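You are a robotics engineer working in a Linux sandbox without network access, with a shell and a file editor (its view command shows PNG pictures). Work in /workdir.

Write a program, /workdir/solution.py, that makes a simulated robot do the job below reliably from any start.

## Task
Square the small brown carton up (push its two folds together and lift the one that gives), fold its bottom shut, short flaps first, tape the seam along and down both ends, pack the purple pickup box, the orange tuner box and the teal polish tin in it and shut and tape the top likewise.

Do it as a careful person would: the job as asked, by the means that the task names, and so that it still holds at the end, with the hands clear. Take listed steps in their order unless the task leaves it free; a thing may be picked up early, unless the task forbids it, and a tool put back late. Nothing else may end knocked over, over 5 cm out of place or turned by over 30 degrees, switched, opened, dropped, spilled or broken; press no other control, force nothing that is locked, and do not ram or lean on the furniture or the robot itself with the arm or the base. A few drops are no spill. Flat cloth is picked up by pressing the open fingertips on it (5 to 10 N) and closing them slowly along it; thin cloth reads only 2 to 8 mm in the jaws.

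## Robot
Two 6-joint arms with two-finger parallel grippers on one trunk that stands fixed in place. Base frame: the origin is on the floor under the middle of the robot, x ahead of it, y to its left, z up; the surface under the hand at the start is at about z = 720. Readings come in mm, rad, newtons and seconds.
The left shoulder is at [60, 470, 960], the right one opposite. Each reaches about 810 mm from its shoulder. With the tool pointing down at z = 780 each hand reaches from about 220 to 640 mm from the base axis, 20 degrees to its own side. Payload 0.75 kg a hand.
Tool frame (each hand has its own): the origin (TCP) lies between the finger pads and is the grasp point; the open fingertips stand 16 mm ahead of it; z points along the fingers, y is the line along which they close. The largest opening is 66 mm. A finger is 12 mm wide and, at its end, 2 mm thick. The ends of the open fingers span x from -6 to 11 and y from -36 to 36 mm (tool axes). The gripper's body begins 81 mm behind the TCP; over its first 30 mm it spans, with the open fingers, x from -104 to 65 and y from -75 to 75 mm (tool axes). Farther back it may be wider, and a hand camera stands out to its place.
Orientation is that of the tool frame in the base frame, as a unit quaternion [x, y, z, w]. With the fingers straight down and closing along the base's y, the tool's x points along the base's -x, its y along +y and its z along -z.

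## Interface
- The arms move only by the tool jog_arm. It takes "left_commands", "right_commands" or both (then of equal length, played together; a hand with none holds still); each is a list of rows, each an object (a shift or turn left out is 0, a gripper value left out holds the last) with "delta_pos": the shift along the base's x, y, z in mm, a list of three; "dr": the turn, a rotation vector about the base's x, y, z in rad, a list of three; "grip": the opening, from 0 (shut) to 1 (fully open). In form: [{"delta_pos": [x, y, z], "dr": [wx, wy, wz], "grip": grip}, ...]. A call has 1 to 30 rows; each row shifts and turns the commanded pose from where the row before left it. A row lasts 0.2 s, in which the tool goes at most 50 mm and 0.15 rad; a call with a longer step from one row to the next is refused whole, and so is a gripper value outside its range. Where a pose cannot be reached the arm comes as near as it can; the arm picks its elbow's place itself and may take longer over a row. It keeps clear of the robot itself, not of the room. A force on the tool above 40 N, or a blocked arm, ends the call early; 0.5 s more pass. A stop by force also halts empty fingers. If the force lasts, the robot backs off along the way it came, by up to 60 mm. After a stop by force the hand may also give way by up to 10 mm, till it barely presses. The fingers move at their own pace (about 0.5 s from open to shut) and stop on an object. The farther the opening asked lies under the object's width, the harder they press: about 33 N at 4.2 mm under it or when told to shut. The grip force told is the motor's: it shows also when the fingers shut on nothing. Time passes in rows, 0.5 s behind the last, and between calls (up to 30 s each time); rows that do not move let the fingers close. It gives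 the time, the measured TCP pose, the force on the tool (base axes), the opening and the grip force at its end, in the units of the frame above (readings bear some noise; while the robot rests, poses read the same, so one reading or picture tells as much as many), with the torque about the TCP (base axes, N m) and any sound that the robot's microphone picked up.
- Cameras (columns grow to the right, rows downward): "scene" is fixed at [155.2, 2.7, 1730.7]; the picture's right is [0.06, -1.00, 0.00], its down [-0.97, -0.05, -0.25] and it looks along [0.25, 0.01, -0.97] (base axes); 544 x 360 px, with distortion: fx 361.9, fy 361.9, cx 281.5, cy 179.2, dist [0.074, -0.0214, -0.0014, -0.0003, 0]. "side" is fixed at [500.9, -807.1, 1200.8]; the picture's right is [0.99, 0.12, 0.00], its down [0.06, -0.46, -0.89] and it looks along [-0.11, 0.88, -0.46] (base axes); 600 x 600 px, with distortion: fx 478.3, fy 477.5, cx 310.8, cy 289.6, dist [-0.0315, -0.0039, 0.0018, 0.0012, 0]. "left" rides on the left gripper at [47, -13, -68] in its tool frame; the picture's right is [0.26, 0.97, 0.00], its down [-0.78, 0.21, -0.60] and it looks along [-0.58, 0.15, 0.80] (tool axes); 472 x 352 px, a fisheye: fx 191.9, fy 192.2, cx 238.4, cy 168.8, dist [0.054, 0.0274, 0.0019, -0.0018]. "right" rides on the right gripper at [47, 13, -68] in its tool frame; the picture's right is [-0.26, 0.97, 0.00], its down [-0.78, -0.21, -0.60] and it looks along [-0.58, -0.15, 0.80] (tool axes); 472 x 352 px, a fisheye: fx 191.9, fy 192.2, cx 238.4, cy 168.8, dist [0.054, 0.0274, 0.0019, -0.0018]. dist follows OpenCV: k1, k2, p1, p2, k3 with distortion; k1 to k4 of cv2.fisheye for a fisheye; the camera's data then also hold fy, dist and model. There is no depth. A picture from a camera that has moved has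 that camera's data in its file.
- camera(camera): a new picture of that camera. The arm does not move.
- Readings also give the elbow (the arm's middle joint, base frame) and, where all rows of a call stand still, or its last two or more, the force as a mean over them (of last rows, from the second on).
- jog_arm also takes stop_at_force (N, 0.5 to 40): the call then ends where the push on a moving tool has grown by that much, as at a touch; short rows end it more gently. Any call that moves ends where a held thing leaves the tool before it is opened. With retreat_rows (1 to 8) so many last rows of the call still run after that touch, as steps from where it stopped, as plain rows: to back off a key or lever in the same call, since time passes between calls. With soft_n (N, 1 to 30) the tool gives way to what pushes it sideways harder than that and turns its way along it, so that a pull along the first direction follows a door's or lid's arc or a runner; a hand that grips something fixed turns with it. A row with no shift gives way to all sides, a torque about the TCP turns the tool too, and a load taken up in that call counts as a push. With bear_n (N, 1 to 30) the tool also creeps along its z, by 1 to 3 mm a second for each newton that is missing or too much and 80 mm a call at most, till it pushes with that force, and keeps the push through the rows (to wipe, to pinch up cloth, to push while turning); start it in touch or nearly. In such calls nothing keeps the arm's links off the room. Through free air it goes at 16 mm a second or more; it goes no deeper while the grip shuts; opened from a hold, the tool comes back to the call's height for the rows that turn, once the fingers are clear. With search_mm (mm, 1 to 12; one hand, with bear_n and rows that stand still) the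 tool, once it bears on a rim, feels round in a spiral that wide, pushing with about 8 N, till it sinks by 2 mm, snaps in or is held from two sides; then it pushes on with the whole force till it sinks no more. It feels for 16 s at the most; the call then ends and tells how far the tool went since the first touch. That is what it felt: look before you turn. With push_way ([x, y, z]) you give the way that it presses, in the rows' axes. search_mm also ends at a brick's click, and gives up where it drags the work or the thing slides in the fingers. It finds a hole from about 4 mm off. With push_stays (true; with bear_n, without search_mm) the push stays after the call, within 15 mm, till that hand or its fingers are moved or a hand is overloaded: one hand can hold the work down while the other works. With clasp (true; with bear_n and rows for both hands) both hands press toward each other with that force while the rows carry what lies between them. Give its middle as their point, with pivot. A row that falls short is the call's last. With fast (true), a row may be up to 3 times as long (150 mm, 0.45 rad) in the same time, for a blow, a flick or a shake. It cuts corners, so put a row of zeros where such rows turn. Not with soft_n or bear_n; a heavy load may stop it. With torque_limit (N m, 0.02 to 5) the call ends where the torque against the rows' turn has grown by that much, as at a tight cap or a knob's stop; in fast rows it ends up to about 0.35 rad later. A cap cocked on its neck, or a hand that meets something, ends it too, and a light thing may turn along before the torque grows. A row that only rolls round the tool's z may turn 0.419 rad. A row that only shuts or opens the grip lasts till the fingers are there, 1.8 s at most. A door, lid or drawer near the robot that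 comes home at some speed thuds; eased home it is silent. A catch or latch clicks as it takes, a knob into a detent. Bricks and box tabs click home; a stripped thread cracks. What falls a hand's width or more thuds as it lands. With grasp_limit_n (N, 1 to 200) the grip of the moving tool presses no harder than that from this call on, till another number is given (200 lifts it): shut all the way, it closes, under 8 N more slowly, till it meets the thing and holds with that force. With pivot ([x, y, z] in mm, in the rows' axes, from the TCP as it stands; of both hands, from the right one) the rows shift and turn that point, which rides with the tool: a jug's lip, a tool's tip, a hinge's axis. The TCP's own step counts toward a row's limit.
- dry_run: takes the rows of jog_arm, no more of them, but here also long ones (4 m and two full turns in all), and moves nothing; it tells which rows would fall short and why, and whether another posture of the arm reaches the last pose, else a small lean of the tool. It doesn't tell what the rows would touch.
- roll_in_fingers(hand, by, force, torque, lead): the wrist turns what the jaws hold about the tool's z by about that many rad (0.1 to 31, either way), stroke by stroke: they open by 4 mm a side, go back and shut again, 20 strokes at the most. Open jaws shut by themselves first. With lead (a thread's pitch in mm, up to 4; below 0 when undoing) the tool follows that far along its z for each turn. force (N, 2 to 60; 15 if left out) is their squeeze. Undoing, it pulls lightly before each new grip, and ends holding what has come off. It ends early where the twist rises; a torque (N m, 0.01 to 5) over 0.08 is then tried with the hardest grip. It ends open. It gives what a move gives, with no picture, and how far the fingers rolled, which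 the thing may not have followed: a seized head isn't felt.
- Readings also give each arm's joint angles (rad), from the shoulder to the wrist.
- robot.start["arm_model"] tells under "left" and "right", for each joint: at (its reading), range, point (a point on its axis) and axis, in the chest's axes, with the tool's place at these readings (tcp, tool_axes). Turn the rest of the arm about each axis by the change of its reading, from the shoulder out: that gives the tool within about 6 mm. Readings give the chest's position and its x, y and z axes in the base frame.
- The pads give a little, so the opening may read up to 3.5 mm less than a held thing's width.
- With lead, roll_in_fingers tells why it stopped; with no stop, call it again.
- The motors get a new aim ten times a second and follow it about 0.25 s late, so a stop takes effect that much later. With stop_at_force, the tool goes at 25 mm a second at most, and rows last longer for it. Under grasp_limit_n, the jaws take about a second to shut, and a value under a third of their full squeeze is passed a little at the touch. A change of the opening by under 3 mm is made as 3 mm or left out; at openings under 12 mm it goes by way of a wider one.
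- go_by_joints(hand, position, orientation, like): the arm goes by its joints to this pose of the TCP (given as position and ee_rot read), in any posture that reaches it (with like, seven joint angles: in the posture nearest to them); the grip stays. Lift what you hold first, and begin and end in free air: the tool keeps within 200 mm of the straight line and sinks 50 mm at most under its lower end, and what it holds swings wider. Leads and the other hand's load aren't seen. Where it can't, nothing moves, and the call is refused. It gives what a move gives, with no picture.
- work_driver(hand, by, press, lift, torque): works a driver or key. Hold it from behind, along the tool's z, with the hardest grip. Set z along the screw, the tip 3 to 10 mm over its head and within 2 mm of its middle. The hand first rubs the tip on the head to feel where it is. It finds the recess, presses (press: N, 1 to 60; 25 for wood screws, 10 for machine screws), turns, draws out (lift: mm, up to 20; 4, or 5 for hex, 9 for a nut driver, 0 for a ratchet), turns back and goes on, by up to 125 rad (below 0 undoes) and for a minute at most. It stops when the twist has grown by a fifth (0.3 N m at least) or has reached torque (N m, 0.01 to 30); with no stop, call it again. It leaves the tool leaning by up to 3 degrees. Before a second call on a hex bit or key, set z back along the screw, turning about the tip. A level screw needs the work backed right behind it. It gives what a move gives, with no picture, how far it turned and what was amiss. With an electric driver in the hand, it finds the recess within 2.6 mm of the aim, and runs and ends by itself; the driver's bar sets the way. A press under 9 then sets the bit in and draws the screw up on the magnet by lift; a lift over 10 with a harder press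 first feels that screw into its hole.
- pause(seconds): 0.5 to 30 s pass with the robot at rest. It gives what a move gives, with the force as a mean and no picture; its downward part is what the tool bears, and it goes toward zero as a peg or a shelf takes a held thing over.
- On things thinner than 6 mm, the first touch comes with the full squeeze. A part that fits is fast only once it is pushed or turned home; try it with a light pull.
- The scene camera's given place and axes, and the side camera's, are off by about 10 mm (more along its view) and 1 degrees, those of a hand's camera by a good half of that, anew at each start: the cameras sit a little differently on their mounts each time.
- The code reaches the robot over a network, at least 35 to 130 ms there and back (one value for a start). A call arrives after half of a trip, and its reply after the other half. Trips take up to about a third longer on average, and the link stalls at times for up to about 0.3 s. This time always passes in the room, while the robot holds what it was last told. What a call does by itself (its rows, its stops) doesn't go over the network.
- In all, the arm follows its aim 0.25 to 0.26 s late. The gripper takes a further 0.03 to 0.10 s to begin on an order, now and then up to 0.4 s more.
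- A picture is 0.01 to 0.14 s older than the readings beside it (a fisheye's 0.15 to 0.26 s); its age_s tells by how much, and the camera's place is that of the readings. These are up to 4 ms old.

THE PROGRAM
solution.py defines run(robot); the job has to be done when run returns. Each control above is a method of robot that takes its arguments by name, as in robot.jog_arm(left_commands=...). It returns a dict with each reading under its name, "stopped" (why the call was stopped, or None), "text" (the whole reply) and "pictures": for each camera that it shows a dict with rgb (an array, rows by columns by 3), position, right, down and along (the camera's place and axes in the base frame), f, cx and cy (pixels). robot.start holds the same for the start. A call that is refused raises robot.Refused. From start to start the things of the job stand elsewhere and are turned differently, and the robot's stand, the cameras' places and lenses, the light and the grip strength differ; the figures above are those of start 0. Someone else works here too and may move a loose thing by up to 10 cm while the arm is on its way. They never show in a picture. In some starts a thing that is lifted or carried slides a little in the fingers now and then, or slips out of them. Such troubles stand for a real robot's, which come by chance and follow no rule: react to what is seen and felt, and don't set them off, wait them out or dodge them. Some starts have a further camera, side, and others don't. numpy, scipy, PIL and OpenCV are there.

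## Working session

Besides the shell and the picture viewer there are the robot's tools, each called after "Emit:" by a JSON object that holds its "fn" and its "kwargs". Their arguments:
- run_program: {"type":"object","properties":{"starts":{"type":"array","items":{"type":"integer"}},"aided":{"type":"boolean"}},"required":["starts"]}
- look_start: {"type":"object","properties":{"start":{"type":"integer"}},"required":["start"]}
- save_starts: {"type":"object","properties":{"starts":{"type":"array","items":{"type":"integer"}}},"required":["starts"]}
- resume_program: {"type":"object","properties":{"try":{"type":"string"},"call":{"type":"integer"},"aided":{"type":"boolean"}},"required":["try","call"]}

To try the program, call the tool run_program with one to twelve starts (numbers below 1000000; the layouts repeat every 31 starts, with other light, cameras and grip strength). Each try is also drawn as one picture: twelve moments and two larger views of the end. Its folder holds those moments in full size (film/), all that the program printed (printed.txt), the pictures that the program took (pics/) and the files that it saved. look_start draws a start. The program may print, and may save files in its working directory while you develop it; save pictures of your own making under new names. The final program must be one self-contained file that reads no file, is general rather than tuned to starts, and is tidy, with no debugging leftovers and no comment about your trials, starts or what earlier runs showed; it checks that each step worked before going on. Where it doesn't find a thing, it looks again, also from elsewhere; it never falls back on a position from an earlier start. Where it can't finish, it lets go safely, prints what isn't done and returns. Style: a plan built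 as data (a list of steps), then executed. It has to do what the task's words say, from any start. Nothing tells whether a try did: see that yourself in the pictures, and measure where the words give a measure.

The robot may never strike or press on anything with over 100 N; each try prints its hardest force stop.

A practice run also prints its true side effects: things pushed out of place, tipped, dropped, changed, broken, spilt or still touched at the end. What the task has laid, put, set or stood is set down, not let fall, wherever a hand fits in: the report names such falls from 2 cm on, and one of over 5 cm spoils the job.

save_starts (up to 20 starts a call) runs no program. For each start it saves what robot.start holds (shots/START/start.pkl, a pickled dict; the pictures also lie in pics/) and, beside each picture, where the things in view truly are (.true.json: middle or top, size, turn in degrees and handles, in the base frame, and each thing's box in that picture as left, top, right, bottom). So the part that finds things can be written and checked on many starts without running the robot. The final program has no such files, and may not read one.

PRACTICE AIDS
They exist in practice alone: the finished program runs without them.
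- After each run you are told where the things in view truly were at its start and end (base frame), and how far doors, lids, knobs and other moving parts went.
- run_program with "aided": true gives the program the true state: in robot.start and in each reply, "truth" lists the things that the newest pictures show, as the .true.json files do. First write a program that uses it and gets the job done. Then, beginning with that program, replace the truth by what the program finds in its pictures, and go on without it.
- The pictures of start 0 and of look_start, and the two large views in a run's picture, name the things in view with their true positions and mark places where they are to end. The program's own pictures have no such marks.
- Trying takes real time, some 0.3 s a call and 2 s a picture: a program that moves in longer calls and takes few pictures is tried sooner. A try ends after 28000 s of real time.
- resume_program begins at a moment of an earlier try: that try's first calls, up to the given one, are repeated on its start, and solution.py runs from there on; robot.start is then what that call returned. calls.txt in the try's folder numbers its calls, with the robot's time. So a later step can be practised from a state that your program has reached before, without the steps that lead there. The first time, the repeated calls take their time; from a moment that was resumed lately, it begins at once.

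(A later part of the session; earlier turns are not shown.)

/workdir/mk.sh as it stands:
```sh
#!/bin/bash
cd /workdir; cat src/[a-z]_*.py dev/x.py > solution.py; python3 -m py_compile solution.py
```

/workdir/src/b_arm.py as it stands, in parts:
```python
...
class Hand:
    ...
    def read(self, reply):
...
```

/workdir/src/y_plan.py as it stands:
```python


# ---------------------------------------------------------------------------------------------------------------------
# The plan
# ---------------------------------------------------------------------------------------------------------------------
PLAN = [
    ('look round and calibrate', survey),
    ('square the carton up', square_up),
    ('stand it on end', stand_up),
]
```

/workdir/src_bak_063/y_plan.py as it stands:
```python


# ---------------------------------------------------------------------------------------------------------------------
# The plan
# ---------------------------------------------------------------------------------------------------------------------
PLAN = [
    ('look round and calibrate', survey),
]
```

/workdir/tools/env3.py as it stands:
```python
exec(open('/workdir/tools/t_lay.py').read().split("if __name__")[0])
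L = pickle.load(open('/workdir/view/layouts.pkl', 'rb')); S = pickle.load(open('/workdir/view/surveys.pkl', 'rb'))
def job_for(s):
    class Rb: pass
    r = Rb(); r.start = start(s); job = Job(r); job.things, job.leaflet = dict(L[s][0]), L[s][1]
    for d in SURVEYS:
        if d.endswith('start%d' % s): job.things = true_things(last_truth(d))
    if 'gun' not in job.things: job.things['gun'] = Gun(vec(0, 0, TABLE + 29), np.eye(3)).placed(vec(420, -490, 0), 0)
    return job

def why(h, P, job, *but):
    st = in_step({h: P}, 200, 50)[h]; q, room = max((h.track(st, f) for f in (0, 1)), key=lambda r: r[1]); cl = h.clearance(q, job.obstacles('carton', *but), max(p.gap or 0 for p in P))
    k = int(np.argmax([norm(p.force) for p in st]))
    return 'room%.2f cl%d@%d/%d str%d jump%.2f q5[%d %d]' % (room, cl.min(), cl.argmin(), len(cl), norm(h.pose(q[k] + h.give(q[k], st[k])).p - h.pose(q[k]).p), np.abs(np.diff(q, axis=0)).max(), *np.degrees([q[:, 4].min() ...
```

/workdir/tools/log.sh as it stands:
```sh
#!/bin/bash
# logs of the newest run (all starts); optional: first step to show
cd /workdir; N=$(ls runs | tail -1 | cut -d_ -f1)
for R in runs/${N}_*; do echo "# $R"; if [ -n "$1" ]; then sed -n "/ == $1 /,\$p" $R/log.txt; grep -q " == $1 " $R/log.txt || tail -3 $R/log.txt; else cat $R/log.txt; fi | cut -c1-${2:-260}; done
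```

```bash
cd /workdir && cat dev/aid.py | head -60; for r in runs/039* runs/040* runs/041*; do echo "#### $r"; sed -n '/^RESUME/,$p' $r/solution.py | cut -c1-420; done; cat runs/041*/log.txt | cut -c1-220 | tail -50
```

```text
from scipy.optimize import least_squares
ROLLER = V(142.5, -51.5, 0)
def gun_true(b, guess=None):
    t = b.truth['red tape gun']; c = V(*t['centre']); hv = V(*t['handles'][0]) - c
    def res(r):
        R = Rot.from_rotvec(r).as_matrix(); u = R[:, 0]
        ext = np.abs(R[2]) @ V(307, 125, 58)
        return np.r_[R @ V(-93.8, -18.2, 0) - hv, np.degrees(np.arccos(np.clip(R[2, 2], -1, 1))) - t['tilt'],
                     2 * np.hypot(u[0], u[1]) * np.degrees(wrap(np.arctan2(u[1], u[0]) - np.radians(t['yaw']))), (ext - np.diff(t['foot_top_z'])) / 2]
    gs = [rotvec(guess)] if guess is not None else Rot.random(20, random_state=1).as_rotvec()
    r = min((least_squares(res, g) for g in gs), key=lambda r: r.cost)
    return c, Rot.from_rotvec(r.x).as_matrix()
def gun_in_hand(b):
    c, R = gun_true(b); h = b.R
    return h.R.T @ (c + R @ ROLLER - h.p), h.R.T @ R
def gun_R(travel, lean):
    u = -(Z * cosd(lean) + travel * sind(lean)); w = -(travel * cosd(lean) - Z * sind(lean))
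    return np.column_stack([u, w, np.cross(u, w)])
def gun_report(b, tag, travel):
    c, R = gun_true(b); o, G = gun_in_hand(b)
    print('   gun', tag, 'roller', c + R @ ROLLER, 'lean %.0f' % np.degrees(np.arctan2(-R[:, 0] @ travel, -R[2, 0])), 'n', (R[:, 2] * 100).round(), 'in hand', o.round(), 'u', (G[:, 0] * 100).round(), 'M', np.round(b.R.m * 100))
def true_carton(b):
    T = {k[7:]: t for k, t in b.truth.items() if k.startswith('carton ') and 'pivot' in t}
    n = max(t.get('n', 0) for t in T.values()); T = {k: t for k, t in T.items() if t.get('n', 0) == n}
    th = [180 - t['now'] if k == 'back wall' else t['now'] for k, t in T.items() if k.endswith('wall')]
    m = Carton(V(0, 0, 0), np.eye(3), th[0] if th else b.mem.get('th', 90)); b.mem['th'] = m.th; A, B = [], []; g = m.g; o = np.cross(g, Z)
    for k, t in T.items():
        w = k.split()
        if w[1] == 'wall': p, ax = m.at(*{'right': (1, -1), 'back': (1, 1), 'left': (-1, 1)}[w[0]]), Z
        else:
            e = 1 if w[1] == 'bottom' else -1
            p, ax = {'front': (m.at(0, -1, e * 50.5) - Y * 1.7, -X), 'back': (m.at(0, 1, e * 50.5) + Y * 1.7, X), 'right': (m.at(1, 0, e * 47) + o * 1.7, -g), 'left': (m.at(-1, 0, e * 47) - o * 1.7, g)}[w[0]]; ax = ax * e
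        A += [p - ax * 30, p + ax * 30]; B += [V(*t['pivot']) - V(*t['axis']) * 30, V(*t['pivot']) + V(*t['axis']) * 30]
    A, B = np.array(A), np.array(B); R = Rot.align_vectors(B - B.mean(0), A - A.mean(0))[0].as_matrix()
    return Carton(B.mean(0) - R @ A.mean(0), R, m.th)
def flaps(b): return ' '.join(''.join(w[0] if w != 'back' else 'k' for w in k.split()[1:3]) + '=%.0f' % t['now'] for k, t in sorted(b.truth.items()) if k.endswith('flap') and abs(t['now']) > 1)
def sh(b, tag='', hands='lr'):
    print(b.n, tag, ' | '.join('%s p%s e%s f%s o%.0f' % (h.name[0], h.p.round(), (h.p - h.cp).round(), h.f.round(), h.open) for h in (b.L, b.R) if h.name[0] in hands), true_carton(b), flaps(b))
#### runs/039_start8
RESUME=(38,177)
def main(b):
    L, R = b.L, b.R; t = Taper(b); T = t.T; n = np.cross(Z, T)
    b.swing(R, [t.pose(-200, 20, -10), t.pose(-135, -45, -10), t.pose(0, 11, 0), t.pose(120, -40, 55)]); t.rep('turned'); print(np.degrees(R.q)); b.snap('side')
    Rl = aim(azimuth(-T), 38); p = t.top + T * 55
    b.reach(L, [tip(p + Z * 110, Rl, MID), tip(p, Rl, MID)], 1); b.to(L=tip(p + Z * 70, Rl, MID), tries=3); off = (L.cp - L.p) * V(1, 1, 0)
    q = lean(L, p + Z * 4 - Rl @ MID, Rl, -Z * 8); b.go(L=(q[0] + off, q[1]), v=8); sh(b, 'held', 'l')
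    t.o, t.G = gun_in_hand(b); t.settle(-140, -55, -15); b.snap('left')
    t.step(-119, -55, -15, T * 3); t.step(-119, -55, -15, T * 7); r = t.step(-119, -20, -15, T * 7); b.snap('side'); r = t.step(-119, -5, -12, T * 5)
    t.step(-116, 8, -8, T * 2 - Z * 4); t.step(-108, 11, -4, T * 1 - Z * 6); t.step(-60, 11, 0, T * 2 - Z * 6); t.step(10, 11, 0, T * 2 - Z * 6)
    b.go(L=(L.p + Z * 25 + T * 20, None), v=8); t.rep('left off'); b.go(L=(L.cp + Z * 40 + T * 40 - n * 60, None)); b.snap('side', 'left')
    Rl = aim(-95, 42); p = t.top - T * 25 - n * 48
    b.go(L=tip(p + Z * 50 - n * 60, Rl, MID, 0)); t.step(55, 11, 5, T * 2 - Z * 6)
    b.to(L=tip(p + Z * 20, Rl, MID), tries=3); off = (L.cp - L.p) * V(1, 1, 0); q = lean(L, p - Rl @ MID, Rl, -Z * 10); b.go(L=(q[0] + off, q[1]), v=8); t.rep('left on')
    t.step(100, 11, 20, T * 2 - Z * 6); t.step(108, 11, 30, T * 2 - Z * 6); t.step(116, 8, 42, -T * 3 - Z * 5); t.step(119, 0, 55, -T * 6 - Z * 2); b.snap('side', 'scene')
    t.step(119, -25, 60, -T * 7 - Z * 2); t.step(119, -55, 60, -T * 7 - Z * 2); b.snap('side')
    for lam in (50, 40, 30, 20): t.step(119, -55, lam, -T * 6)
    b.snap('side'); t.step(160, -50, 20); t.step(200, 0, 20); b.snap('side', 'scene')
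#### runs/040_start8
RESUME=(39,225)
def main(b):
    L, R = b.L, b.R; t = Taper(b); T = t.T; n = np.cross(Z, T)
    b.go(L=(L.p + Z * 60, None)); 
    c, G = b.mem['gun']; az = azimuth(G[:, 0]); p = c + G @ V(-46, -18, 0); p[2] = 741; Rg = aim(az - 9, 0, 180)
    b.go(R=[(R.cp + Z * 80, None), (R.cp + Z * 80 - T * 250, None)]); b.swing(R, [(p + Z * 250, Rg), (p, Rg)]); gun_report(b, 'over', X)
    b.reach(L, [(t.top + T * 175 + Z * 30, aim(azimuth(-T), 35))], 1); b.snap('left', 'scene')
    b.go(L=(L.cp + Z * 80, None)); b.snap('left')
    b.go(R=(p + Z * 120, Rg), v=15); gun_report(b, '120', X)
    for z in (90, 60, 40, 20, 5): b.go(R=(p + Z * z, Rg), v=6); gun_report(b, z, X); b.show('', 'r')
    b.go(R=(None, None, 0.8)); gun_report(b, 'open', X); b.go(R=(R.cp + Z * 100, None)); b.snap('side')
#### runs/041_start8
RESUME=(39,207)
def main(b):
    L, R = b.L, b.R; t = Servo(b); T = t.T; n = np.cross(Z, T); t.off = Z * 4
    t.step(76, 11, 5, (0, -6), tries=2); t.step(84, 11, 20, (0, -6), tries=2); t.step(88, 11, 35, (0, -6), tries=2); t.step(92, 11, 50, (0, -6), tries=2); t.step(98, 11, 55, (0, -6), tries=2); b.snap('left')
    t.step(104, 11, 55, (0, -5), tries=1); t.step(112, 10, 55, (0, -2), tries=1); t.step(120, 2, 55, None, tries=2); t.step(122, -6, 55, None, tries=2)
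    t.step(119, -6, 55, (-4, 0)); t.step(119, -6, 55, (-8, 0)); t.step(119, -20, 55, (-8, 0)); t.step(119, -40, 55, (-8, 0)); t.step(119, -60, 55, (-8, 0)); b.snap('left', 'scene')
    for lam in (45, 35, 25): t.step(119, -60, lam, (-7, 0))
    t.step(160, -50, 25); t.step(170, 60, 25)
    b.go(L=(L.p + Z * 40, None)); b.go(L=(L.p + Z * 60 - n * 100, None)); b.go(R=(R.cp + Z * 60 + n * 100, None)); b.go(R=(R.cp - T * 200 + n * 50, None))
    b.reach(L, [(t.top + T * 175 + Z * 90, aim(azimuth(-T), 35))], 1); b.snap('left')
209 (76 11 5 (0, -6)) off[ -1. -11.   4.] roller [77.  8. 11.] lean 5 tilt 4 yaw 1 hand [156.  61.  99.] fR [0. 7.] fL [ 8. 22.] [ 371. -110.  841.] kb=90 fb=90 ft=3 lb=90 rb=90
211 (84 11 20 (0, -6)) off[  3. -29.   4.] roller [82. 12. 11.] lean 21 tilt 4 yaw 1 hand [170.  59.  87.] fR [1. 6.] fL [ 6. 23.] [ 371. -111.  841.] kb=90 kt=-1 fb=90 ft=3 lb=90 rb=90
213 (88 11 35 (0, -6)) off[ 21. -52.   4.] roller [75. 16. 11.] lean 40 tilt 6 yaw 1 hand [185.  43.  69.] fR [2. 7.] fL [ 6. 23.] [ 371. -111.  841.] kb=90 kt=-1 fb=90 ft=3 lb=90 rb=90
215 (92 11 50 (0, -6)) off[ 37. -76.   4.] roller [81. 16. 10.] lean 54 tilt 6 yaw 3 hand [196.  31.  51.] fR [2. 4.] fL [ 6. 22.] [ 371. -111.  841.] kb=90 kt=-1 fb=90 ft=3 lb=90 rb=90
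   ! 216 None ['heard: rip']
217 (98 11 55 (0, -6)) off[ 47. -82.   4.] roller [92.  1.  9.] lean 56 tilt 1 yaw 1 hand [197.  30.  49.] fR [2. 5.] fL [ 6. 22.] [ 371. -111.  841.] kb=90 kt=-1 fb=90 ft=3 lb=90 rb=90
219 (104 11 55 (0, -5)) off[ 55. -81.   4.] roller [93. -1. 10.] lean 56 tilt 1 yaw 0 hand [197.  28.  49.] fR [-0.  2.] fL [ 7. 22.] [ 371. -111.  841.] kb=90 kt=-1 fb=90 ft=3 lb=90 rb=90
220 (112 10 55 (0, -2)) off[ 25. -76.   4.] roller [155.  -7. -26.] lean 39 tilt -6 yaw 5 hand [193.  59.  49.] fR [-3. -4.] fL [ 7. 22.] [ 371. -111.  841.] kb=90 kt=-1 fb=90 ft=3 lb=90 rb=90
222 (120 2 55 None) off[ 16. -70.  26.] roller [122.  -3.  -7.] lean 54 tilt -1 yaw -1 hand [190.  64.  51.] fR [-1. -5.] fL [ 6. 22.] [ 371. -111.  841.] kb=90 kt=-1 fb=90 ft=3 lb=90 rb=90
224 (122 -6 55 None) off[ 18. -68.  24.] roller [121.  -1.  -5.] lean 55 tilt -0 yaw -0 hand [190.  64.  51.] fR [-3. -4.] fL [ 5. 22.] [ 371. -111.  841.] kb=90 kt=-1 fb=90 ft=3 lb=90 rb=90
225 (119 -6 55 (-4, 0)) off[ 18. -68.  27.] roller [120.  -1. -10.] lean 54 tilt -1 yaw 1 hand [189.  70.  51.] fR [ 2. -4.] fL [ 4. 21.] [ 371. -111.  841.] kb=90 kt=-1 fb=90 ft=3 lb=90 rb=90
   ! 226 None ['heard: rip']
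226 (119 -6 55 (-8, 0)) off[ 18. -70.  34.] roller [122.   3. -17.] lean 52 tilt 0 yaw 2 hand [186.  79.  48.] fR [ 8. -4.] fL [ 3. 20.] [ 372. -112.  841.] kb=90 fb=90 ft=2 lb=90 rb=90
   ! 227 None ['heard: rip']
227 (119 -20 55 (-8, 0)) off[ 17. -80.  39.] roller [122.  14. -27.] lean 52 tilt -1 yaw 8 hand [186.  87.  35.] fR [ 9. -4.] fL [ 2. 19.] [ 373. -113.  841.] kb=90 fb=90 ft=2 lb=90 rb=90
   ! 228 None ['heard: rip']
228 (119 -40 55 (-8, 0)) off[ 16. -86.  47.] roller [121.   8. -51.] lean 53 tilt 0 yaw 2 hand [186.  89.  35.] fR [11. -5.] fL [ 2. 20.] [ 373. -113.  841.] kb=90 fb=90 ft=2 lb=90 rb=90
229 (119 -60 55 (-8, 0)) off[ 16. -87.  44.] roller [122.   2. -56.] lean 51 tilt -1 yaw 1 hand [183.  96.  34.] fR [ 8. -2.] fL [ 2. 20.] [ 373. -114.  841.] kb=90 fb=90 ft=1 lb=90 rb=90
232 (119 -60 45 (-7, 0)) off[ 16. -88.  48.] roller [121.   1. -65.] lean 45 tilt 4 yaw -1 hand [181.  95.  34.] fR [ 8. -6.] fL [ 2. 21.] [ 373. -114.  841.] kb=90 fb=90 ft=1 lb=90 rb=90
   ! 233 None ['heard: snap']
233 (119 -60 35 (-7, 0)) off[ 15. -88.  46.] roller [124.   2. -57.] lean 37 tilt 5 yaw -2 hand [178.  96.  35.] fR [ 8. -6.] fL [ 3. 20.] [ 375. -114.  841.] kb=90 kt=2 fb=90 lb=90 rb=90
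234 (119 -60 25 (-7, 0)) off[ 14. -89.  41.] roller [130.   0. -54.] lean 27 tilt 5 yaw -4 hand [177.  96.  35.] fR [ 9. -4.] fL [ 1. 20.] [ 375. -115.  841.] kb=90 kt=2 fb=90 lb=90 rb=90
235 (160 -50 25 None) off[ 17. -81.  35.] roller [155. -11. -40.] lean 31 tilt -1 yaw -5 hand [185.  78.  45.] fR [-2. -3.] fL [ 3. 21.] [ 375. -115.  841.] kb=90 kt=2 fb=90 lb=90 rb=90
236 (170 60 25 None) off[ 10. -75.  41.] roller [181.  -9.  51.] lean 28 tilt 1 yaw -3 hand [182.  78.  46.] fR [ 0. -6.] fL [ 2. 20.] [ 375. -115.  841.] kb=90 kt=2 fb=90 lb=90 rb=90
   ? ik left margin -0.11 jump 0.16 [ 38.1  59.9  11.3  32.7  86.4 -52.4] [ 500.4  -11.9 1002. ]
   ! 238 None ['left hand out of reach, approached as far as the arm can: row 4 (row 4: the arm is stretched; short by 28.0 mm and 0.0 rad)']
122, in go
    if r['stopped'] and 'as was asked' not in r['stopped'] and s.strict: raise RuntimeError(r['stopped'])
                                                                         ^^^^^^^^^^^^^^^^^^^^^^^^^^^^^^^^
RuntimeError: out of reach
```

```bash
cd /workdir && ./mk.sh && python3 - <<'E'
import re
s=open('src/y_plan.py').read()
s=s.replace("    ('stand it on end', stand_up),\n","    ('stand it on end', stand_up),\n    ('fold the short bottom flaps', fold_short_flaps),\n    ('fold the long bottom flaps', fold_long_flaps),\n")
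open('src/y_plan.py','w').write(s)
E
sed -i 's/^WORK = .*/WORK = (385, -135, -57)/' src/g_square.py; time python3 tools/mock.py 0 17 21 30
```

```text
0 t [84, 110, 170, 251] calls 99 cpu 8
17 t [228, 254, 314, 395] calls 148 cpu 21
21 t [115, 141, 201, 282] calls 109 cpu 11 square the car l things [123]:1 square the car l things [129]:1 square the car l things [137]:0 square the car l things [141]:0 square the car l things [142]:2
30 t [98, 124, 183, 264] calls 102 cpu 11
real	0m53.766s
user	0m53.645s
sys	0m0.081s
```

```bash
cd /workdir && ./mk.sh && echo ok
```

```text
ok
```

Emit:
{"fn": "run_program", "kwargs": {"starts": [0,17,21,30], "aided": true}}

```text
start 0: the program ran to its end; ended at 281 s after 142 calls; force stops 0; side effects: none; picture: runs/066_start0/film.png
truly, at the start (base frame, mm): small brown carton middle [357.0, -93.0, 722.0], turned -82.0 degrees; purple pickup box middle [366.0, 298.0, 749.0], turned 46.0 degrees; small brown carton inside top [313.0, -99.0, 793.0], turned -82.0 degrees; orange tuner box middle [431.0, 228.0, 751.0], turned 39.0 degrees; teal polish tin middle [496.0, 158.0, 754.0], turned 43.0 degrees; small brown carton left wall middle [352.0, -58.0, 728.0], turned to 2.0 degrees (shut 90.0, open 0.0); order board middle [431.0, 228.0, 724.0], turned 43.0 degrees; small brown carton left bottom flap middle [270.0, -70.0, 728.0], turned to 0.0 degrees (shut 90.0, open 0.0); small brown carton front bottom flap middle [271.0, -105.0, 722.0], turned to 0.0 degrees (shut 90.0, open 0.0); small brown carton left top flap middle [433.0, -46.0, 728.0], turned to 0.0 degrees (shut 90.0, open 0.0); small brown carton front top flap middle [442.0, -80.0, 722.0], turned to 0.0 degrees (shut 90.0,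 open 0.0); small brown carton back wall middle [377.0, -231.0, 731.0], turned to 178.0 degrees (shut 90.0, open 0.0); small brown carton back bottom flap middle [291.0, -243.0, 731.0], turned to 0.0 degrees (shut 90.0, open 0.0); small brown carton back top flap middle [462.0, -219.0, 731.0], turned to 0.0 degrees (shut 90.0, open 0.0); small brown carton right wall middle [382.0, -266.0, 724.0], turned to 2.0 degrees (shut 90.0, open 0.0); small brown carton right bottom flap middle [300.0, -278.0, 724.0], turned to -0.0 degrees (shut 90.0, open 0.0)
truly, at the end (base frame, mm): small brown carton middle [431.0, -103.0, 841.0], turned 133.0 degrees; purple pickup box middle [366.0, 298.0, 749.0], turned 46.0 degrees; small brown carton inside top [379.0, -152.0, 886.0], turned 133.0 degrees; orange tuner box middle [431.0, 228.0, 751.0], turned 39.0 degrees; teal polish tin middle [496.0, 158.0, 754.0], turned 43.0 degrees; red tape gun middle [378.0, -535.0, 749.0], turned -15.0 degrees; small brown carton back bottom flap middle [313.0, -184.0, 928.0], turned to -0.0 degrees (shut 90.0, open 0.0); small brown carton left bottom flap middle [437.0, -212.0, 922.0], turned to 21.0 degrees (shut 90.0, open 0.0); small brown carton left wall middle [444.0, -223.0, 841.0], turned to 81.3 degrees (shut 90.0, open 0.0); small brown carton back wall middle [313.0, -184.0, 841.0], turned to 98.7 degrees (shut 90.0, open 0.0)
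truly, parts that move: small brown carton left wall turns from 90 (shut) to 0 (open) degrees: 2 at the start, 2 to 135 on the way, 81.3 at the end; small brown carton left bottom flap turns from 90 (shut) to 0 (open) degrees: 0 at the start, -3.2 to 42.5 on the way, 21 at the end; small brown carton front bottom flap turns from 90 (shut) to 0 (open) degrees: 0 at the start, -5.6 to 0 on the way, -1.5 at the end; small brown carton left top flap turns from 90 (shut) to 0 (open) degrees: 0 at the start, 0 to 0 on the way, 0 at the end; small brown carton front top flap turns from 90 (shut) to 0 (open) degrees: 0 at the start, 0 to 4 on the way, 0.4 at the end; small brown carton back wall turns from 90 (shut) to 0 (open) degrees: 178 at the start, 45 to 178 on the way, 98.7 at the end; small brown carton back bottom flap turns from 90 (shut) to 0 (open) degrees: 0 at the start, 0 to 0 on the way, -0 at the end; small brown carton back top flap turns from 90 (shut) to 0 (open) degrees: 0 at the start, 0 to 0.9 on the way, 0.9 at the end

start 17: the program ran to its end; ended at 388 s after 193 calls; force stops 0; side effects: order carton right is still touched; order carton back is still touched; order carton left is still touched; picture: runs/066_start17/film.png
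truly, at the start (base frame, mm): small brown carton middle [397.0, -205.0, 722.0], turned 129.0 degrees; purple pickup box middle [298.0, 127.0, 749.0], turned 118.0 degrees; small brown carton inside top [432.0, -177.0, 793.0], turned 129.0 degrees; orange tuner box middle [385.0, 166.0, 751.0], turned 111.0 degrees; teal polish tin middle [471.0, 206.0, 754.0], turned 115.0 degrees; small brown carton left wall middle [419.0, -232.0, 728.0], turned to 2.0 degrees (shut 90.0, open 0.0); small brown carton left top flap middle [356.0, -284.0, 728.0], turned to 0.0 degrees (shut 90.0, open 0.0); small brown carton left bottom flap middle [483.0, -180.0, 728.0], turned to 0.0 degrees (shut 90.0, open 0.0); small brown carton front top flap middle [330.0, -260.0, 722.0], turned to 0.0 degrees (shut 90.0, open 0.0); small brown carton front bottom flap middle [464.0, -150.0, 722.0], turned to 0.0 degrees (shut 90.0, open 0.0); small brown carton back wall middle [308.0, -97.0, 731.0], turned to 178.0 degrees (shut 90.0, open 0.0); small brown carton back top flap middle [242.0, -152.0, 731.0], turned to 0.0 degrees (shut 90.0, open 0.0); small brown carton back bottom flap middle [375.0, -42.0, 731.0], turned to 0.0 degrees (shut 90.0, open 0.0); order board middle [385.0, 166.0, 724.0], turned 115.0 degrees; carton leaflet middle [700.0, -121.0, 853.0], turned -99.0 degrees; small brown carton right top flap middle [222.0, -122.0, 724.0], turned to -0.0 degrees (shut 90.0, open 0.0)
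truly, at the end (base frame, mm): small brown carton middle [438.0, -104.0, 722.0], turned -93.0 degrees; purple pickup box middle [298.0, 127.0, 749.0], turned 118.0 degrees; small brown carton inside top [394.0, -101.0, 793.0], turned -93.0 degrees; orange tuner box middle [385.0, 166.0, 751.0], turned 111.0 degrees; teal polish tin middle [471.0, 206.0, 754.0], turned 115.0 degrees; small brown carton left wall middle [440.0, -69.0, 728.0], turned to 2.0 degrees (shut 90.0, open 0.0); small brown carton right wall middle [429.0, -279.0, 724.0], turned to 2.0 degrees (shut 90.0, open 0.0); small brown carton left top flap middle [523.0, -73.0, 728.0], turned to 0.3 degrees (shut 90.0, open 0.0); small brown carton right top flap middle [511.0, -283.0, 724.0], turned to -0.0 degrees (shut 90.0, open 0.0); small brown carton left bottom flap middle [358.0, -64.0, 728.0], turned to 0.3 degrees (shut 90.0, open 0.0); small brown carton back wall middle [431.0, -243.0, 731.0], turned to 178.0 degrees (shut 90.0, open 0.0); small brown carton right bottom flap middle [346.0, -274.0, 724.0], turned to 0.0 degrees (shut 90.0, open 0.0); small brown carton front top flap middle [525.0, -108.0, 722.0], turned to 0.0 degrees (shut 90.0, open 0.0); small brown carton front bottom flap middle [352.0, -99.0, 722.0], turned to 0.0 degrees (shut 90.0, open 0.0); small brown carton back top flap middle [517.0, -248.0, 730.0], turned to 0.4 degrees (shut 90.0, open 0.0); small brown carton back bottom flap middle [344.0, -239.0, 730.0], turned to 0.4 degrees (shut 90.0, open 0.0)
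truly, parts that move: small brown carton left wall turns from 90 (shut) to 0 (open) degrees: 2 at the start, 2 to 2 on the way, 2 at the end; small brown carton left top flap turns from 90 (shut) to 0 (open) degrees: 0 at the start, 0 to 0.5 on the way, 0.3 at the end; small brown carton left bottom flap turns from 90 (shut) to 0 (open) degrees: 0 at the start, 0 to 0.5 on the way, 0.3 at the end; small brown carton front top flap turns from 90 (shut) to 0 (open) degrees: 0 at the start, 0 to 0 on the way, 0 at the end; small brown carton front bottom flap turns from 90 (shut) to 0 (open) degrees: 0 at the start, 0 to 0 on the way, 0 at the end; small brown carton back wall turns from 90 (shut) to 0 (open) degrees: 178 at the start, 178 to 178 on the way, 178 at the end; small brown carton back top flap turns from 90 (shut) to 0 (open) degrees: 0 at the start, 0 to 0.7 on the way, 0.4 at the end; small brown carton back bottom flap turns from 90 (shut) to 0 (open) degrees: 0 at the start, 0 to 0.6 on the way, 0.4 at the end

start 21: the program ran to its end; ended at 339 s after 171 calls; force stops 1, the hardest at 43 N; side effects: order carton right is still touched; order carton left bottom is still touched; picture: runs/066_start21/film.png
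truly, at the start (base frame, mm): small brown carton middle [484.0, -162.0, 722.0], turned -87.0 degrees; purple pickup box middle [401.0, 253.0, 749.0], turned 5.0 degrees; small brown carton inside top [440.0, -164.0, 793.0], turned -87.0 degrees; orange tuner box middle [404.0, 158.0, 751.0], turned -2.0 degrees; teal polish tin middle [406.0, 63.0, 754.0], turned 2.0 degrees; small brown carton front bottom flap middle [398.0, -166.0, 722.0], turned to 0.0 degrees (shut 90.0, open 0.0); small brown carton left bottom flap middle [400.0, -131.0, 728.0], turned to 0.0 degrees (shut 90.0, open 0.0); small brown carton left wall middle [482.0, -126.0, 728.0], turned to 2.0 degrees (shut 90.0, open 0.0); small brown carton back bottom flap middle [405.0, -306.0, 731.0], turned to 0.0 degrees (shut 90.0, open 0.0); small brown carton back wall middle [491.0, -301.0, 731.0], turned to 178.0 degrees (shut 90.0, open 0.0); order board middle [404.0, 158.0, 724.0], turned 2.0 degrees; small brown carton left top flap middle [565.0, -122.0, 728.0], turned to 0.0 degrees (shut 90.0, open 0.0); small brown carton front top flap middle [570.0, -157.0, 722.0], turned to 0.0 degrees (shut 90.0, open 0.0); small brown carton back top flap middle [578.0, -297.0, 731.0], turned to 0.0 degrees (shut 90.0, open 0.0); red tape gun middle [505.0, -500.0, 749.0], turned -16.0 degrees; carton leaflet middle [827.0, -132.0, 853.0], turned -94.0 degrees
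truly, at the end (base frame, mm): small brown carton middle [426.0, -146.0, 841.0], turned 153.0 degrees; purple pickup box middle [401.0, 253.0, 749.0], turned 5.0 degrees; small brown carton inside top [393.0, -210.0, 886.0], turned 153.0 degrees; orange tuner box middle [404.0, 158.0, 751.0], turned -2.0 degrees; teal polish tin middle [406.0, 63.0, 754.0], turned 2.0 degrees; small brown carton left bottom flap middle [445.0, -207.0, 915.0], turned to 42.4 degrees (shut 90.0, open 0.0); small brown carton right bottom flap middle [269.0, -129.0, 924.0], turned to 1.5 degrees (shut 90.0, open 0.0); small brown carton right wall middle [268.0, -129.0, 841.0], turned to 53.4 degrees (shut 90.0, open 0.0); small brown carton front bottom flap middle [434.0, -131.0, 923.0], turned to -28.5 degrees (shut 90.0, open 0.0); small brown carton left wall middle [456.0, -229.0, 841.0], turned to 53.4 degrees (shut 90.0, open 0.0); small brown carton back bottom flap middle [298.0, -212.0, 928.0], turned to -1.5 degrees (shut 90.0, open 0.0); small brown carton back wall middle [298.0, -211.0, 841.0], turned to 126.6 degrees (shut 90.0, open 0.0); small brown carton right top flap middle [268.0, -129.0, 759.0], turned to -0.1 degrees (shut 90.0, open 0.0); small brown carton left top flap middle [456.0, -229.0, 759.0], turned to 0.0 degrees (shut 90.0, open 0.0); small brown carton back top flap middle [298.0, -212.0, 755.0], turned to -1.0 degrees (shut 90.0, open 0.0); small brown carton front top flap middle [425.0, -148.0, 755.0], turned to 3.1 degrees (shut 90.0, open 0.0)
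truly, parts that move: small brown carton front bottom flap turns from 90 (shut) to 0 (open) degrees: 0 at the start, -29.2 to 0 on the way, -28.5 at the end; small brown carton left bottom flap turns from 90 (shut) to 0 (open) degrees: 0 at the start, -4 to 43.1 on the way, 42.4 at the end; small brown carton left wall turns from 90 (shut) to 0 (open) degrees: 2 at the start, 2 to 135 on the way, 53.4 at the end; small brown carton back bottom flap turns from 90 (shut) to 0 (open) degrees: 0 at the start, -1.5 to 0 on the way, -1.5 at the end; small brown carton back wall turns from 90 (shut) to 0 (open) degrees: 178 at the start, 45 to 178 on the way, 126.6 at the end; small brown carton left top flap turns from 90 (shut) to 0 (open) degrees: 0 at the start, 0 to 0 on the way, 0 at the end; small brown carton front top flap turns from 90 (shut) to 0 (open) degrees: 0 at the start, 0 to 3.4 on the way, 3.1 at the end; small brown carton back top flap turns from 90 (shut) to 0 (open) degrees: 0 at the start, -1 to 1.5 on the way, -1 at the end

start 30: the program ran to its end; ended at 291 s after 147 calls; force stops 0; side effects: none; picture: runs/066_start30/film.png
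truly, at the start (base frame, mm): small brown carton middle [362.0, -124.0, 722.0], turned -121.0 degrees; purple pickup box middle [289.0, 128.0, 749.0], turned 138.0 degrees; small brown carton inside top [324.0, -101.0, 793.0], turned -121.0 degrees; orange tuner box middle [356.0, 195.0, 751.0], turned 131.0 degrees; teal polish tin middle [423.0, 263.0, 754.0], turned 135.0 degrees; order board middle [356.0, 195.0, 724.0], turned 135.0 degrees; small brown carton left wall middle [380.0, -94.0, 728.0], turned to 2.0 degrees (shut 90.0, open 0.0); small brown carton left bottom flap middle [310.0, -51.0, 728.0], turned to 0.0 degrees (shut 90.0, open 0.0); small brown carton front bottom flap middle [288.0, -79.0, 722.0], turned to 0.0 degrees (shut 90.0, open 0.0); small brown carton back wall middle [289.0, -244.0, 731.0], turned to 178.0 degrees (shut 90.0, open 0.0); small brown carton left top flap middle [450.0, -137.0, 728.0], turned to 0.0 degrees (shut 90.0, open 0.0); small brown carton front top flap middle [435.0, -169.0, 722.0], turned to 0.0 degrees (shut 90.0, open 0.0); small brown carton back bottom flap middle [215.0, -199.0, 731.0], turned to 0.0 degrees (shut 90.0, open 0.0); small brown carton back top flap middle [362.0, -289.0, 731.0], turned to 0.0 degrees (shut 90.0, open 0.0); small brown carton right wall middle [270.0, -274.0, 724.0], turned to 2.0 degrees (shut 90.0, open 0.0); small brown carton right top flap middle [341.0, -317.0, 724.0], turned to -0.0 degrees (shut 90.0, open 0.0)
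truly, at the end (base frame, mm): small brown carton middle [433.0, -103.0, 841.0], turned 134.0 degrees; purple pickup box middle [289.0, 128.0, 749.0], turned 138.0 degrees; small brown carton inside top [381.0, -153.0, 886.0], turned 134.0 degrees; orange tuner box middle [356.0, 195.0, 751.0], turned 131.0 degrees; teal polish tin middle [423.0, 263.0, 754.0], turned 135.0 degrees; red tape gun middle [367.0, -477.0, 749.0], turned 2.0 degrees; small brown carton back bottom flap middle [315.0, -185.0, 928.0], turned to 0.0 degrees (shut 90.0, open 0.0); small brown carton left bottom flap middle [440.0, -212.0, 922.0], turned to 19.6 degrees (shut 90.0, open 0.0); small brown carton left wall middle [447.0, -222.0, 841.0], turned to 80.8 degrees (shut 90.0, open 0.0); small brown carton back wall middle [315.0, -185.0, 841.0], turned to 99.2 degrees (shut 90.0, open 0.0)
truly, parts that move: small brown carton left wall turns from 90 (shut) to 0 (open) degrees: 2 at the start, 2 to 135 on the way, 80.8 at the end; small brown carton left bottom flap turns from 90 (shut) to 0 (open) degrees: 0 at the start, -4 to 40 on the way, 19.6 at the end; small brown carton front bottom flap turns from 90 (shut) to 0 (open) degrees: 0 at the start, -5.1 to 0 on the way, -1.4 at the end; small brown carton back wall turns from 90 (shut) to 0 (open) degrees: 178 at the start, 45 to 178 on the way, 99.2 at the end; small brown carton left top flap turns from 90 (shut) to 0 (open) degrees: 0 at the start, 0 to 0 on the way, 0 at the end; small brown carton front top flap turns from 90 (shut) to 0 (open) degrees: 0 at the start, 0 to 0.8 on the way, 0.7 at the end; small brown carton back bottom flap turns from 90 (shut) to 0 (open) degrees: 0 at the start, 0 to 0 on the way, 0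 at the end; small brown carton back top flap turns from 90 (shut) to 0 (open) degrees: 0 at the start, 0 to 0.6 on the way, 0.4 at the end
```

```bash
cd /workdir && tools/log.sh 1 200
```

```text
# runs/066_start0
48 == 1 square the carton up t103
48  best [445 -170 -85] 0.0 now 1.5
51  look carton m0.65 n197 err [0 0 0] th0 C[366 -161 726] d-82 th2
57 slid to [445 -170 726] -82 r e[1 1 -1] f[-5 1 10] C[443 -169 726] d-83 th2
62  look carton m0.66 n245 err [0 0 0] th0 C[441 -171 726] d-83 th2
69  look carton m0.66 n337 err [0 0 0] th0 C[441 -171 726] d-83 th2
77 down [0 0 -0.5] [0 0 -3.9] l e[0 0 0] f[1 -1 0] o40 r e[-1 0 -1] f[3 0 -2] o40 C[441 -171 726] d-83 th2
78 ramp l e[-1 0 0] f[2 1 3] o40 r e[-2 -2 -1] f[2 -6 -1] o40 C[438 -161 726] d-84 th2
79 ramp l e[-1 0 0] f[1 7 16] o40 r e[-3 0 0] f[4 -14 -1] o40 C[438 -161 726] d-84 th2
80 ramp l e[-1 0 0] f[-4 17 3] o40 r e[-3 0 0] f[2 -17 -1] o40 C[437 -160 726] d-84 th2
81 ramp l e[-1 1 0] f[-4 18 4] o40 r e[-3 0 1] f[1 -17 0] o40 C[437 -160 726] d-84 th2
82 th14 l e[0 2 0] f[-3 17 4] o40 r e[-1 0 0] f[3 -18 0] o40 C[438 -157 740] d-84 th13
83 th38 l e[0 3 0] f[-1 4 0] o40 r e[2 -2 0] f[1 -6 0] o40 C[437 -145 766] d-84 th37
84 th85 l e[8 3 5] f[-3 10 1] o40 r e[6 1 6] f[4 -3 12] o40 C[444 -126 801] d-84 tip4 th89
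85 th131 l e[7 1 0] f[-2 8 -4] o40 r e[0 1 -4] f[-1 -8 3] o40 C[444 -133 850] d-84 tip33 th135
93  look carton m0.59 n233 err [-1 -2 0] th0 C[443 -140 794] d-84 th88
93 == 2 stand it on end t211
100  look carton m0.55 n327 err [-1 -2 0] th0 C[443 -140 794] d-84 th88
104 pinched r e[-1 -3 0] f[1 2 0] o2 C[443 -144 794] d-83 th88
109 low r e[1 0 1] f[1 -1 -2] o2 C[403 -120 846] d-44 tip2 th74
111 down r e[-2 1 -1] f[0 0 1] o36 C[404 -119 841] d-45 th75
117  look carton m0.57 n265 err [-1 -1 0] th0 [0 0 1 1] C[403 -118 841] d-45 th76
117 == 3 fold the short bottom flaps t246
122  look carton m0.58 n374 err [-1 -1 0] th0 [1 0 1 2] C[403 -119 841] d-45 th75
129 down r e[1 -3 0] f[1 0 1] o2 C[372 -145 843] d-47 th80
131 bent r e[0 -1 0] f[-2 -4 3] o3 C[371 -142 842] d-47 th80 B[0 42 -6 -1]
137  look carton m0.59 n277 err [-1 -1 0] th1 [0 0 0 1] C[372 -143 841] d-47 th81 B[0 21 0 0]
137 FAILED Trouble('the walls do not stand square') [('fold_short_flaps', 1536)] [(56, 'carton'), (84, 'carton'), (85, 'carton'), (87, 'carton'), (105, 'carton'), (106, 'carton'), (107, 'carton'), (12
142  l e[1 -1 7] f[0 -1 0] r e[-1 2 -7] f[0 -1 2] C[372 -143 841] d-47 th81 B[0 21 0 0]
# runs/066_start17
48 == 1 square the carton up t103
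48  best [441.2 -178.8 -90.6] 0.2 now 449.3
51  look carton m0.70 n281 err [0 0 0] th0 C[364 -148 726] d129 th2
57 slid to [400 -150 726] 128 r e[0 1 0] f[-6 1 12] C[396 -147 726] d129 th2
62  look carton m0.69 n363 err [-1 -1 -1] th0 C[396 -148 726] d129 th2
66  look carton m0.74 n262 err [-1 -1 0] th0 C[396 -148 726] d129 th2
75 slid to [400 -150 726] 173 l e[3 1 -2] f[2 4 10] r e[2 0 2] f[6 2 7] C[406 -149 727] d173 tip2 th2
81  look carton m0.57 n373 err [0 -2 -1] th0 C[404 -150 726] d171 th2
84  look carton m0.56 n318 err [0 -2 -1] th0 C[404 -150 726] d171 th2
91 slid to [370 -170 726] 170 r e[0 -1 0] f[5 3 3] C[375 -167 726] d174 th2
96  look carton m0.53 n388 err [-1 -1 0] th0 C[375 -167 726] d174 th2
101  look carton m0.57 n261 err [0 -2 0] th0 C[375 -167 726] d174 th2
111 slid to [370 -170 726] -141 l e[3 2 -2] f[-1 6 3] r e[3 -3 0] f[0 -5 14] o65 C[389 -148 726] d-159 th2
118  look carton m0.52 n371 err [1 -1 0] th0 C[389 -148 726] d-159 th2
121  look carton m0.53 n302 err [1 -2 0] th0 C[389 -148 726] d-159 th2
126 slid to [370 -165 726] -159 r e[0 -2 0] f[3 4 1] C[370 -167 726] d-158 th2
131  look carton m0.50 n380 err [1 -1 0] th0 C[369 -168 726] d-158 th2
135  look carton m0.57 n269 err [1 -1 0] th0 C[370 -168 726] d-158 th2
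145 slid to [370 -165 726] -112 l e[-7 -2 0] f[5 -4 9] r e[-4 6 0] f[5 1 7] C[366 -161 726] d-112 th2
152  look carton m0.53 n361 err [0 0 -1] th0 C[366 -161 726] d-112 th2
156  look carton m0.52 n255 err [-1 0 -1] th0 C[366 -160 726] d-112 th2
166 slid to [441 -179 726] -90 l e[4 -1 0] f[-3 4 2] r e[3 -3 0] f[-4 -6 14] o65 C[447 -178 727] d-89 tip2 th2
172  look carton m0.70 n355 err [-1 -1 -1] th0 C[449 -179 726] d-92 th2
179  look carton m0.69 n454 err [-1 -1 0] th0 C[449 -179 726] d-92 th2
187 down [0 0 -0.2] [0 0 0.5] l e[0 0 0] f[0 0 0] o40 r e[0 -2 1] f[3 1 -3] o40 C[449 -179 726] d-92 th2
188 ramp l e[0 -7 5] f[5 -2 6] o40 r e[2 -4 2] f[-1 -5 1] o40 C[445 -170 726] d-93 th2
188 FAILED Trouble('the left fingers have slipped over the fold') [('square_up', 1390)] [(56, 'carton'), (57, 'carton'), (74, 'carton'), (90, 'carton'), (109, 'carton'), (178, 'carton')]
193  l e[0 -7 5] f[4 -2 6] o40 r e[2 -4 2] f[-2 -5 2] o40 C[445 -170 726] d-93 th2
# runs/066_start21
48 == 1 square the carton up t102
48  best [422.5 -205 -77.5] 1.1 now 7.6
51  look carton m0.64 n205 err [0 0 0] th0 C[481 -229 726] d-87 th2
57 slid to [405 -195 726] -87 r e[2 -3 0] f[-1 -6 9] C[419 -202 726] d-91 th2
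62  look carton m0.62 n239 err [0 0 0] th0 C[418 -202 726] d-91 th2
66  look carton m0.55 n172 err [1 0 0] th0 C[418 -202 726] d-91 th2
74 slid to [422 -205 726] -77 l e[0 2 -2] f[-3 6 8] r e[3 -1 0] f[-7 -4 18] o64 C[425 -205 726] d-78 th2
80  look carton m0.65 n240 err [1 0 0] th0 C[423 -203 726] d-78 th2
87  look carton m0.58 n387 err [1 0 0] th0 C[423 -203 726] d-78 th2
95 down [0 0 -1.2] [0 0 0.7] l e[0 0 0] f[0 -2 0] o40 r e[-1 1 -1] f[4 0 -2] o40 C[423 -203 726] d-78 th2
96 ramp l e[-4 -1 0] f[3 -2 3] o40 r e[-3 5 -1] f[4 -3 -2] o40 C[420 -191 726] d-78 th2
97 ramp l e[-4 -1 0] f[-1 8 19] o40 r e[-2 0 0] f[4 -11 -1] o40 C[420 -191 726] d-78 th2
98 ramp l e[-3 -1 0] f[-6 18 5] o40 r e[-3 -1 0] f[6 -21 0] o40 C[419 -190 726] d-78 th2
99 ramp l e[-3 -1 0] f[-7 18 5] o40 r e[-3 0 0] f[5 -18 1] o40 C[419 -190 726] d-78 th2
100 th14 l e[-3 -1 0] f[-6 16 3] o40 r e[-1 0 1] f[7 -17 0] o40 C[419 -188 741] d-78 th14
101 th38 l e[-4 0 0] f[-1 2 3] o40 r e[0 -1 0] f[1 -7 0] o40 C[417 -177 767] d-78 th38
102 th85 l e[3 1 5] f[-3 8 2] o40 r e[1 3 4] f[4 -2 11] o40 C[419 -157 801] d-78 tip4 th90
103 th131 l e[3 -1 1] f[-3 8 -2] o40 r e[-2 1 -2] f[4 -7 2] o40 C[419 -165 851] d-77 tip34 th135
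111  look carton m0.61 n255 err [1 2 0] th-2 C[420 -173 794] d-78 th88
111 == 2 stand it on end t250
118  look carton m0.60 n336 err [1 1 0] th-1 C[420 -173 794] d-78 th88
122 pinched r e[-2 -2 -4] f[1 0 2] o2 C[420 -170 794] d-79 th88
127 low r e[1 0 1] f[0 -1 -3] o2 C[393 -122 847] d-44 tip2 th75
129 down r e[2 0 0] f[1 1 2] o35 C[395 -123 841] d-45 th76
135  look carton m0.59 n302 err [2 3 0] th0 [-1 -2 0 1] C[395 -124 841] d-44 th75
135 == 3 fold the short bottom flaps t284
140  look carton m0.59 n401 err [1 2 0] th-1 [-1 -2 1 1] C[395 -123 841] d-45 th76
147 down r e[-1 0 0] f[2 1 1] o2 C[368 -147 842] d-47 th80
149 bent r e[0 0 0] f[0 -4 1] o3 C[366 -142 841] d-46 th80 B[0 38 -5 0]
155  look carton m0.49 n304 err [-14 -7 -10] th9 [1 -1 -2 0] C[369 -145 841] d-47 th81 B[0 19 0 0]
157  stances (0, 54) (0, 54)
162  look carton m0.44 n435 err [-14 -7 -10] th9 [1 -1 0 1] C[369 -145 841] d-47 th81 B[0 19 -2 0]
165  l e[3 1 -5] f[-3 9 2] o0 r e[3 -2 1] f[6 -4 2] o0 C[371 -154 841] d-46 th73 B[-1 30 -7 12]
166  ! stopped in row 8 (right hand): the force on the tool passed its limit at 43 N (the readings are from after the 
166 FAILED Trouble('stopped in row 8 (right hand): the force on the tool passed its limit at 43 N (the readings are from after the stop); the commanded pose is now the measured one') [('fold_short_fla
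171  l e[0 0 0] f[-1 3 0] o0 r e[0 0 0] f[1 -1 5] o0 C[355 -176 841] d-27 th53 T[-1 0 3 0] B[-2 42 -28 2]
# runs/066_start30
48 == 1 square the carton up t100
48  best [471.2 -121.9 -90.6] 0.0 now 20.3
52  look carton m0.60 n188 err [0 0 0] th0 C[323 -184 726] d-122 th2
62 slid to [471 -122 726] -90 l e[-6 -4 0] f[-9 5 13] r e[2 3 0] f[3 3 12] C[472 -119 726] d-88 th2
68  look carton m0.71 n243 err [0 -1 -1] th0 C[470 -120 726] d-89 th2
75  look carton m0.67 n391 err [-1 -1 -1] th0 C[470 -120 726] d-89 th2
82 down [0 0 -2.8] [0 0 3.6] l e[0 0 0] f[0 1 0] o40 r e[-3 0 1] f[3 2 -3] o40 C[470 -120 726] d-89 th2
83 ramp l e[0 -2 0] f[4 0 6] o40 r e[-1 -3 4] f[-3 -5 1] o40 C[466 -111 727] d-89 th2
84 ramp l e[0 -2 0] f[2 6 16] o40 r e[-2 1 3] f[0 -13 0] o40 C[467 -111 726] d-89 th2
85 ramp l e[0 -2 0] f[-3 18 8] o40 r e[0 1 3] f[-2 -21 2] o40 C[467 -111 727] d-89 th2
86 ramp l e[0 -1 0] f[-4 17 5] o40 r e[2 0 2] f[-1 -20 2] o40 C[467 -110 726] d-89 th2
87 th14 l e[0 -1 0] f[-2 16 4] o40 r e[-5 -2 -5] f[2 -16 -1] o40 C[466 -109 737] d-89 th11
88 th38 l e[0 1 0] f[-3 6 1] o40 r e[0 -3 -2] f[0 -6 0] o40 C[466 -96 765] d-89 th36
89 th85 l e[11 7 1] f[-4 9 0] o40 r e[2 0 3] f[2 -3 11] o40 C[480 -74 798] d-88 tip3 th85
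90 th131 l e[5 -1 -2] f[1 4 -2] o40 r e[-2 3 -4] f[-2 -7 2] o40 C[474 -82 850] d-88 tip33 th135
98  look carton m0.57 n244 err [-1 -4 -1] th-1 C[471 -84 794] d-88 th92
98 == 2 stand it on end t223
105  look carton m0.57 n314 err [0 -3 -1] th0 C[471 -84 794] d-88 th92
108 pinched r e[1 1 0] f[0 1 1] o2 C[472 -81 794] d-89 th92
113 low r e[0 -1 1] f[0 1 -2] o2 C[404 -110 849] d-39 tip3 th74
115 down r e[0 -1 1] f[0 0 1] o36 C[403 -116 841] d-40 th75
121  look carton m0.54 n276 err [0 -3 -1] th0 [1 -1 0 2] C[403 -115 841] d-40 th76
121 == 3 fold the short bottom flaps t257
126  look carton m0.56 n379 err [0 -2 -1] th0 [2 -2 1 3] C[403 -116 841] d-40 th75
134 down r e[-1 -1 3] f[1 0 1] o2 C[371 -146 843] d-45 th79
136 bent r e[0 0 2] f[-2 -3 1] o3 C[368 -141 842] d-45 th80 B[0 40 -5 0]
142  look carton m0.44 n295 err [-3 -7 -2] th3 [0 3 -3 2] C[372 -144 841] d-47 th81 B[0 20 0 0]
142 FAILED Trouble('the walls do not stand square') [('fold_short_flaps', 1536)] [(74, 'carton'), (89, 'carton'), (90, 'carton'), (92, 'carton'), (109, 'carton'), (110, 'carton'), (111, 'carton'), (13
147  l e[1 0 9] f[0 0 1] r e[-2 1 -4] f[2 -1 2] C[372 -144 841] d-47 th81 B[0 20 0 0]
```

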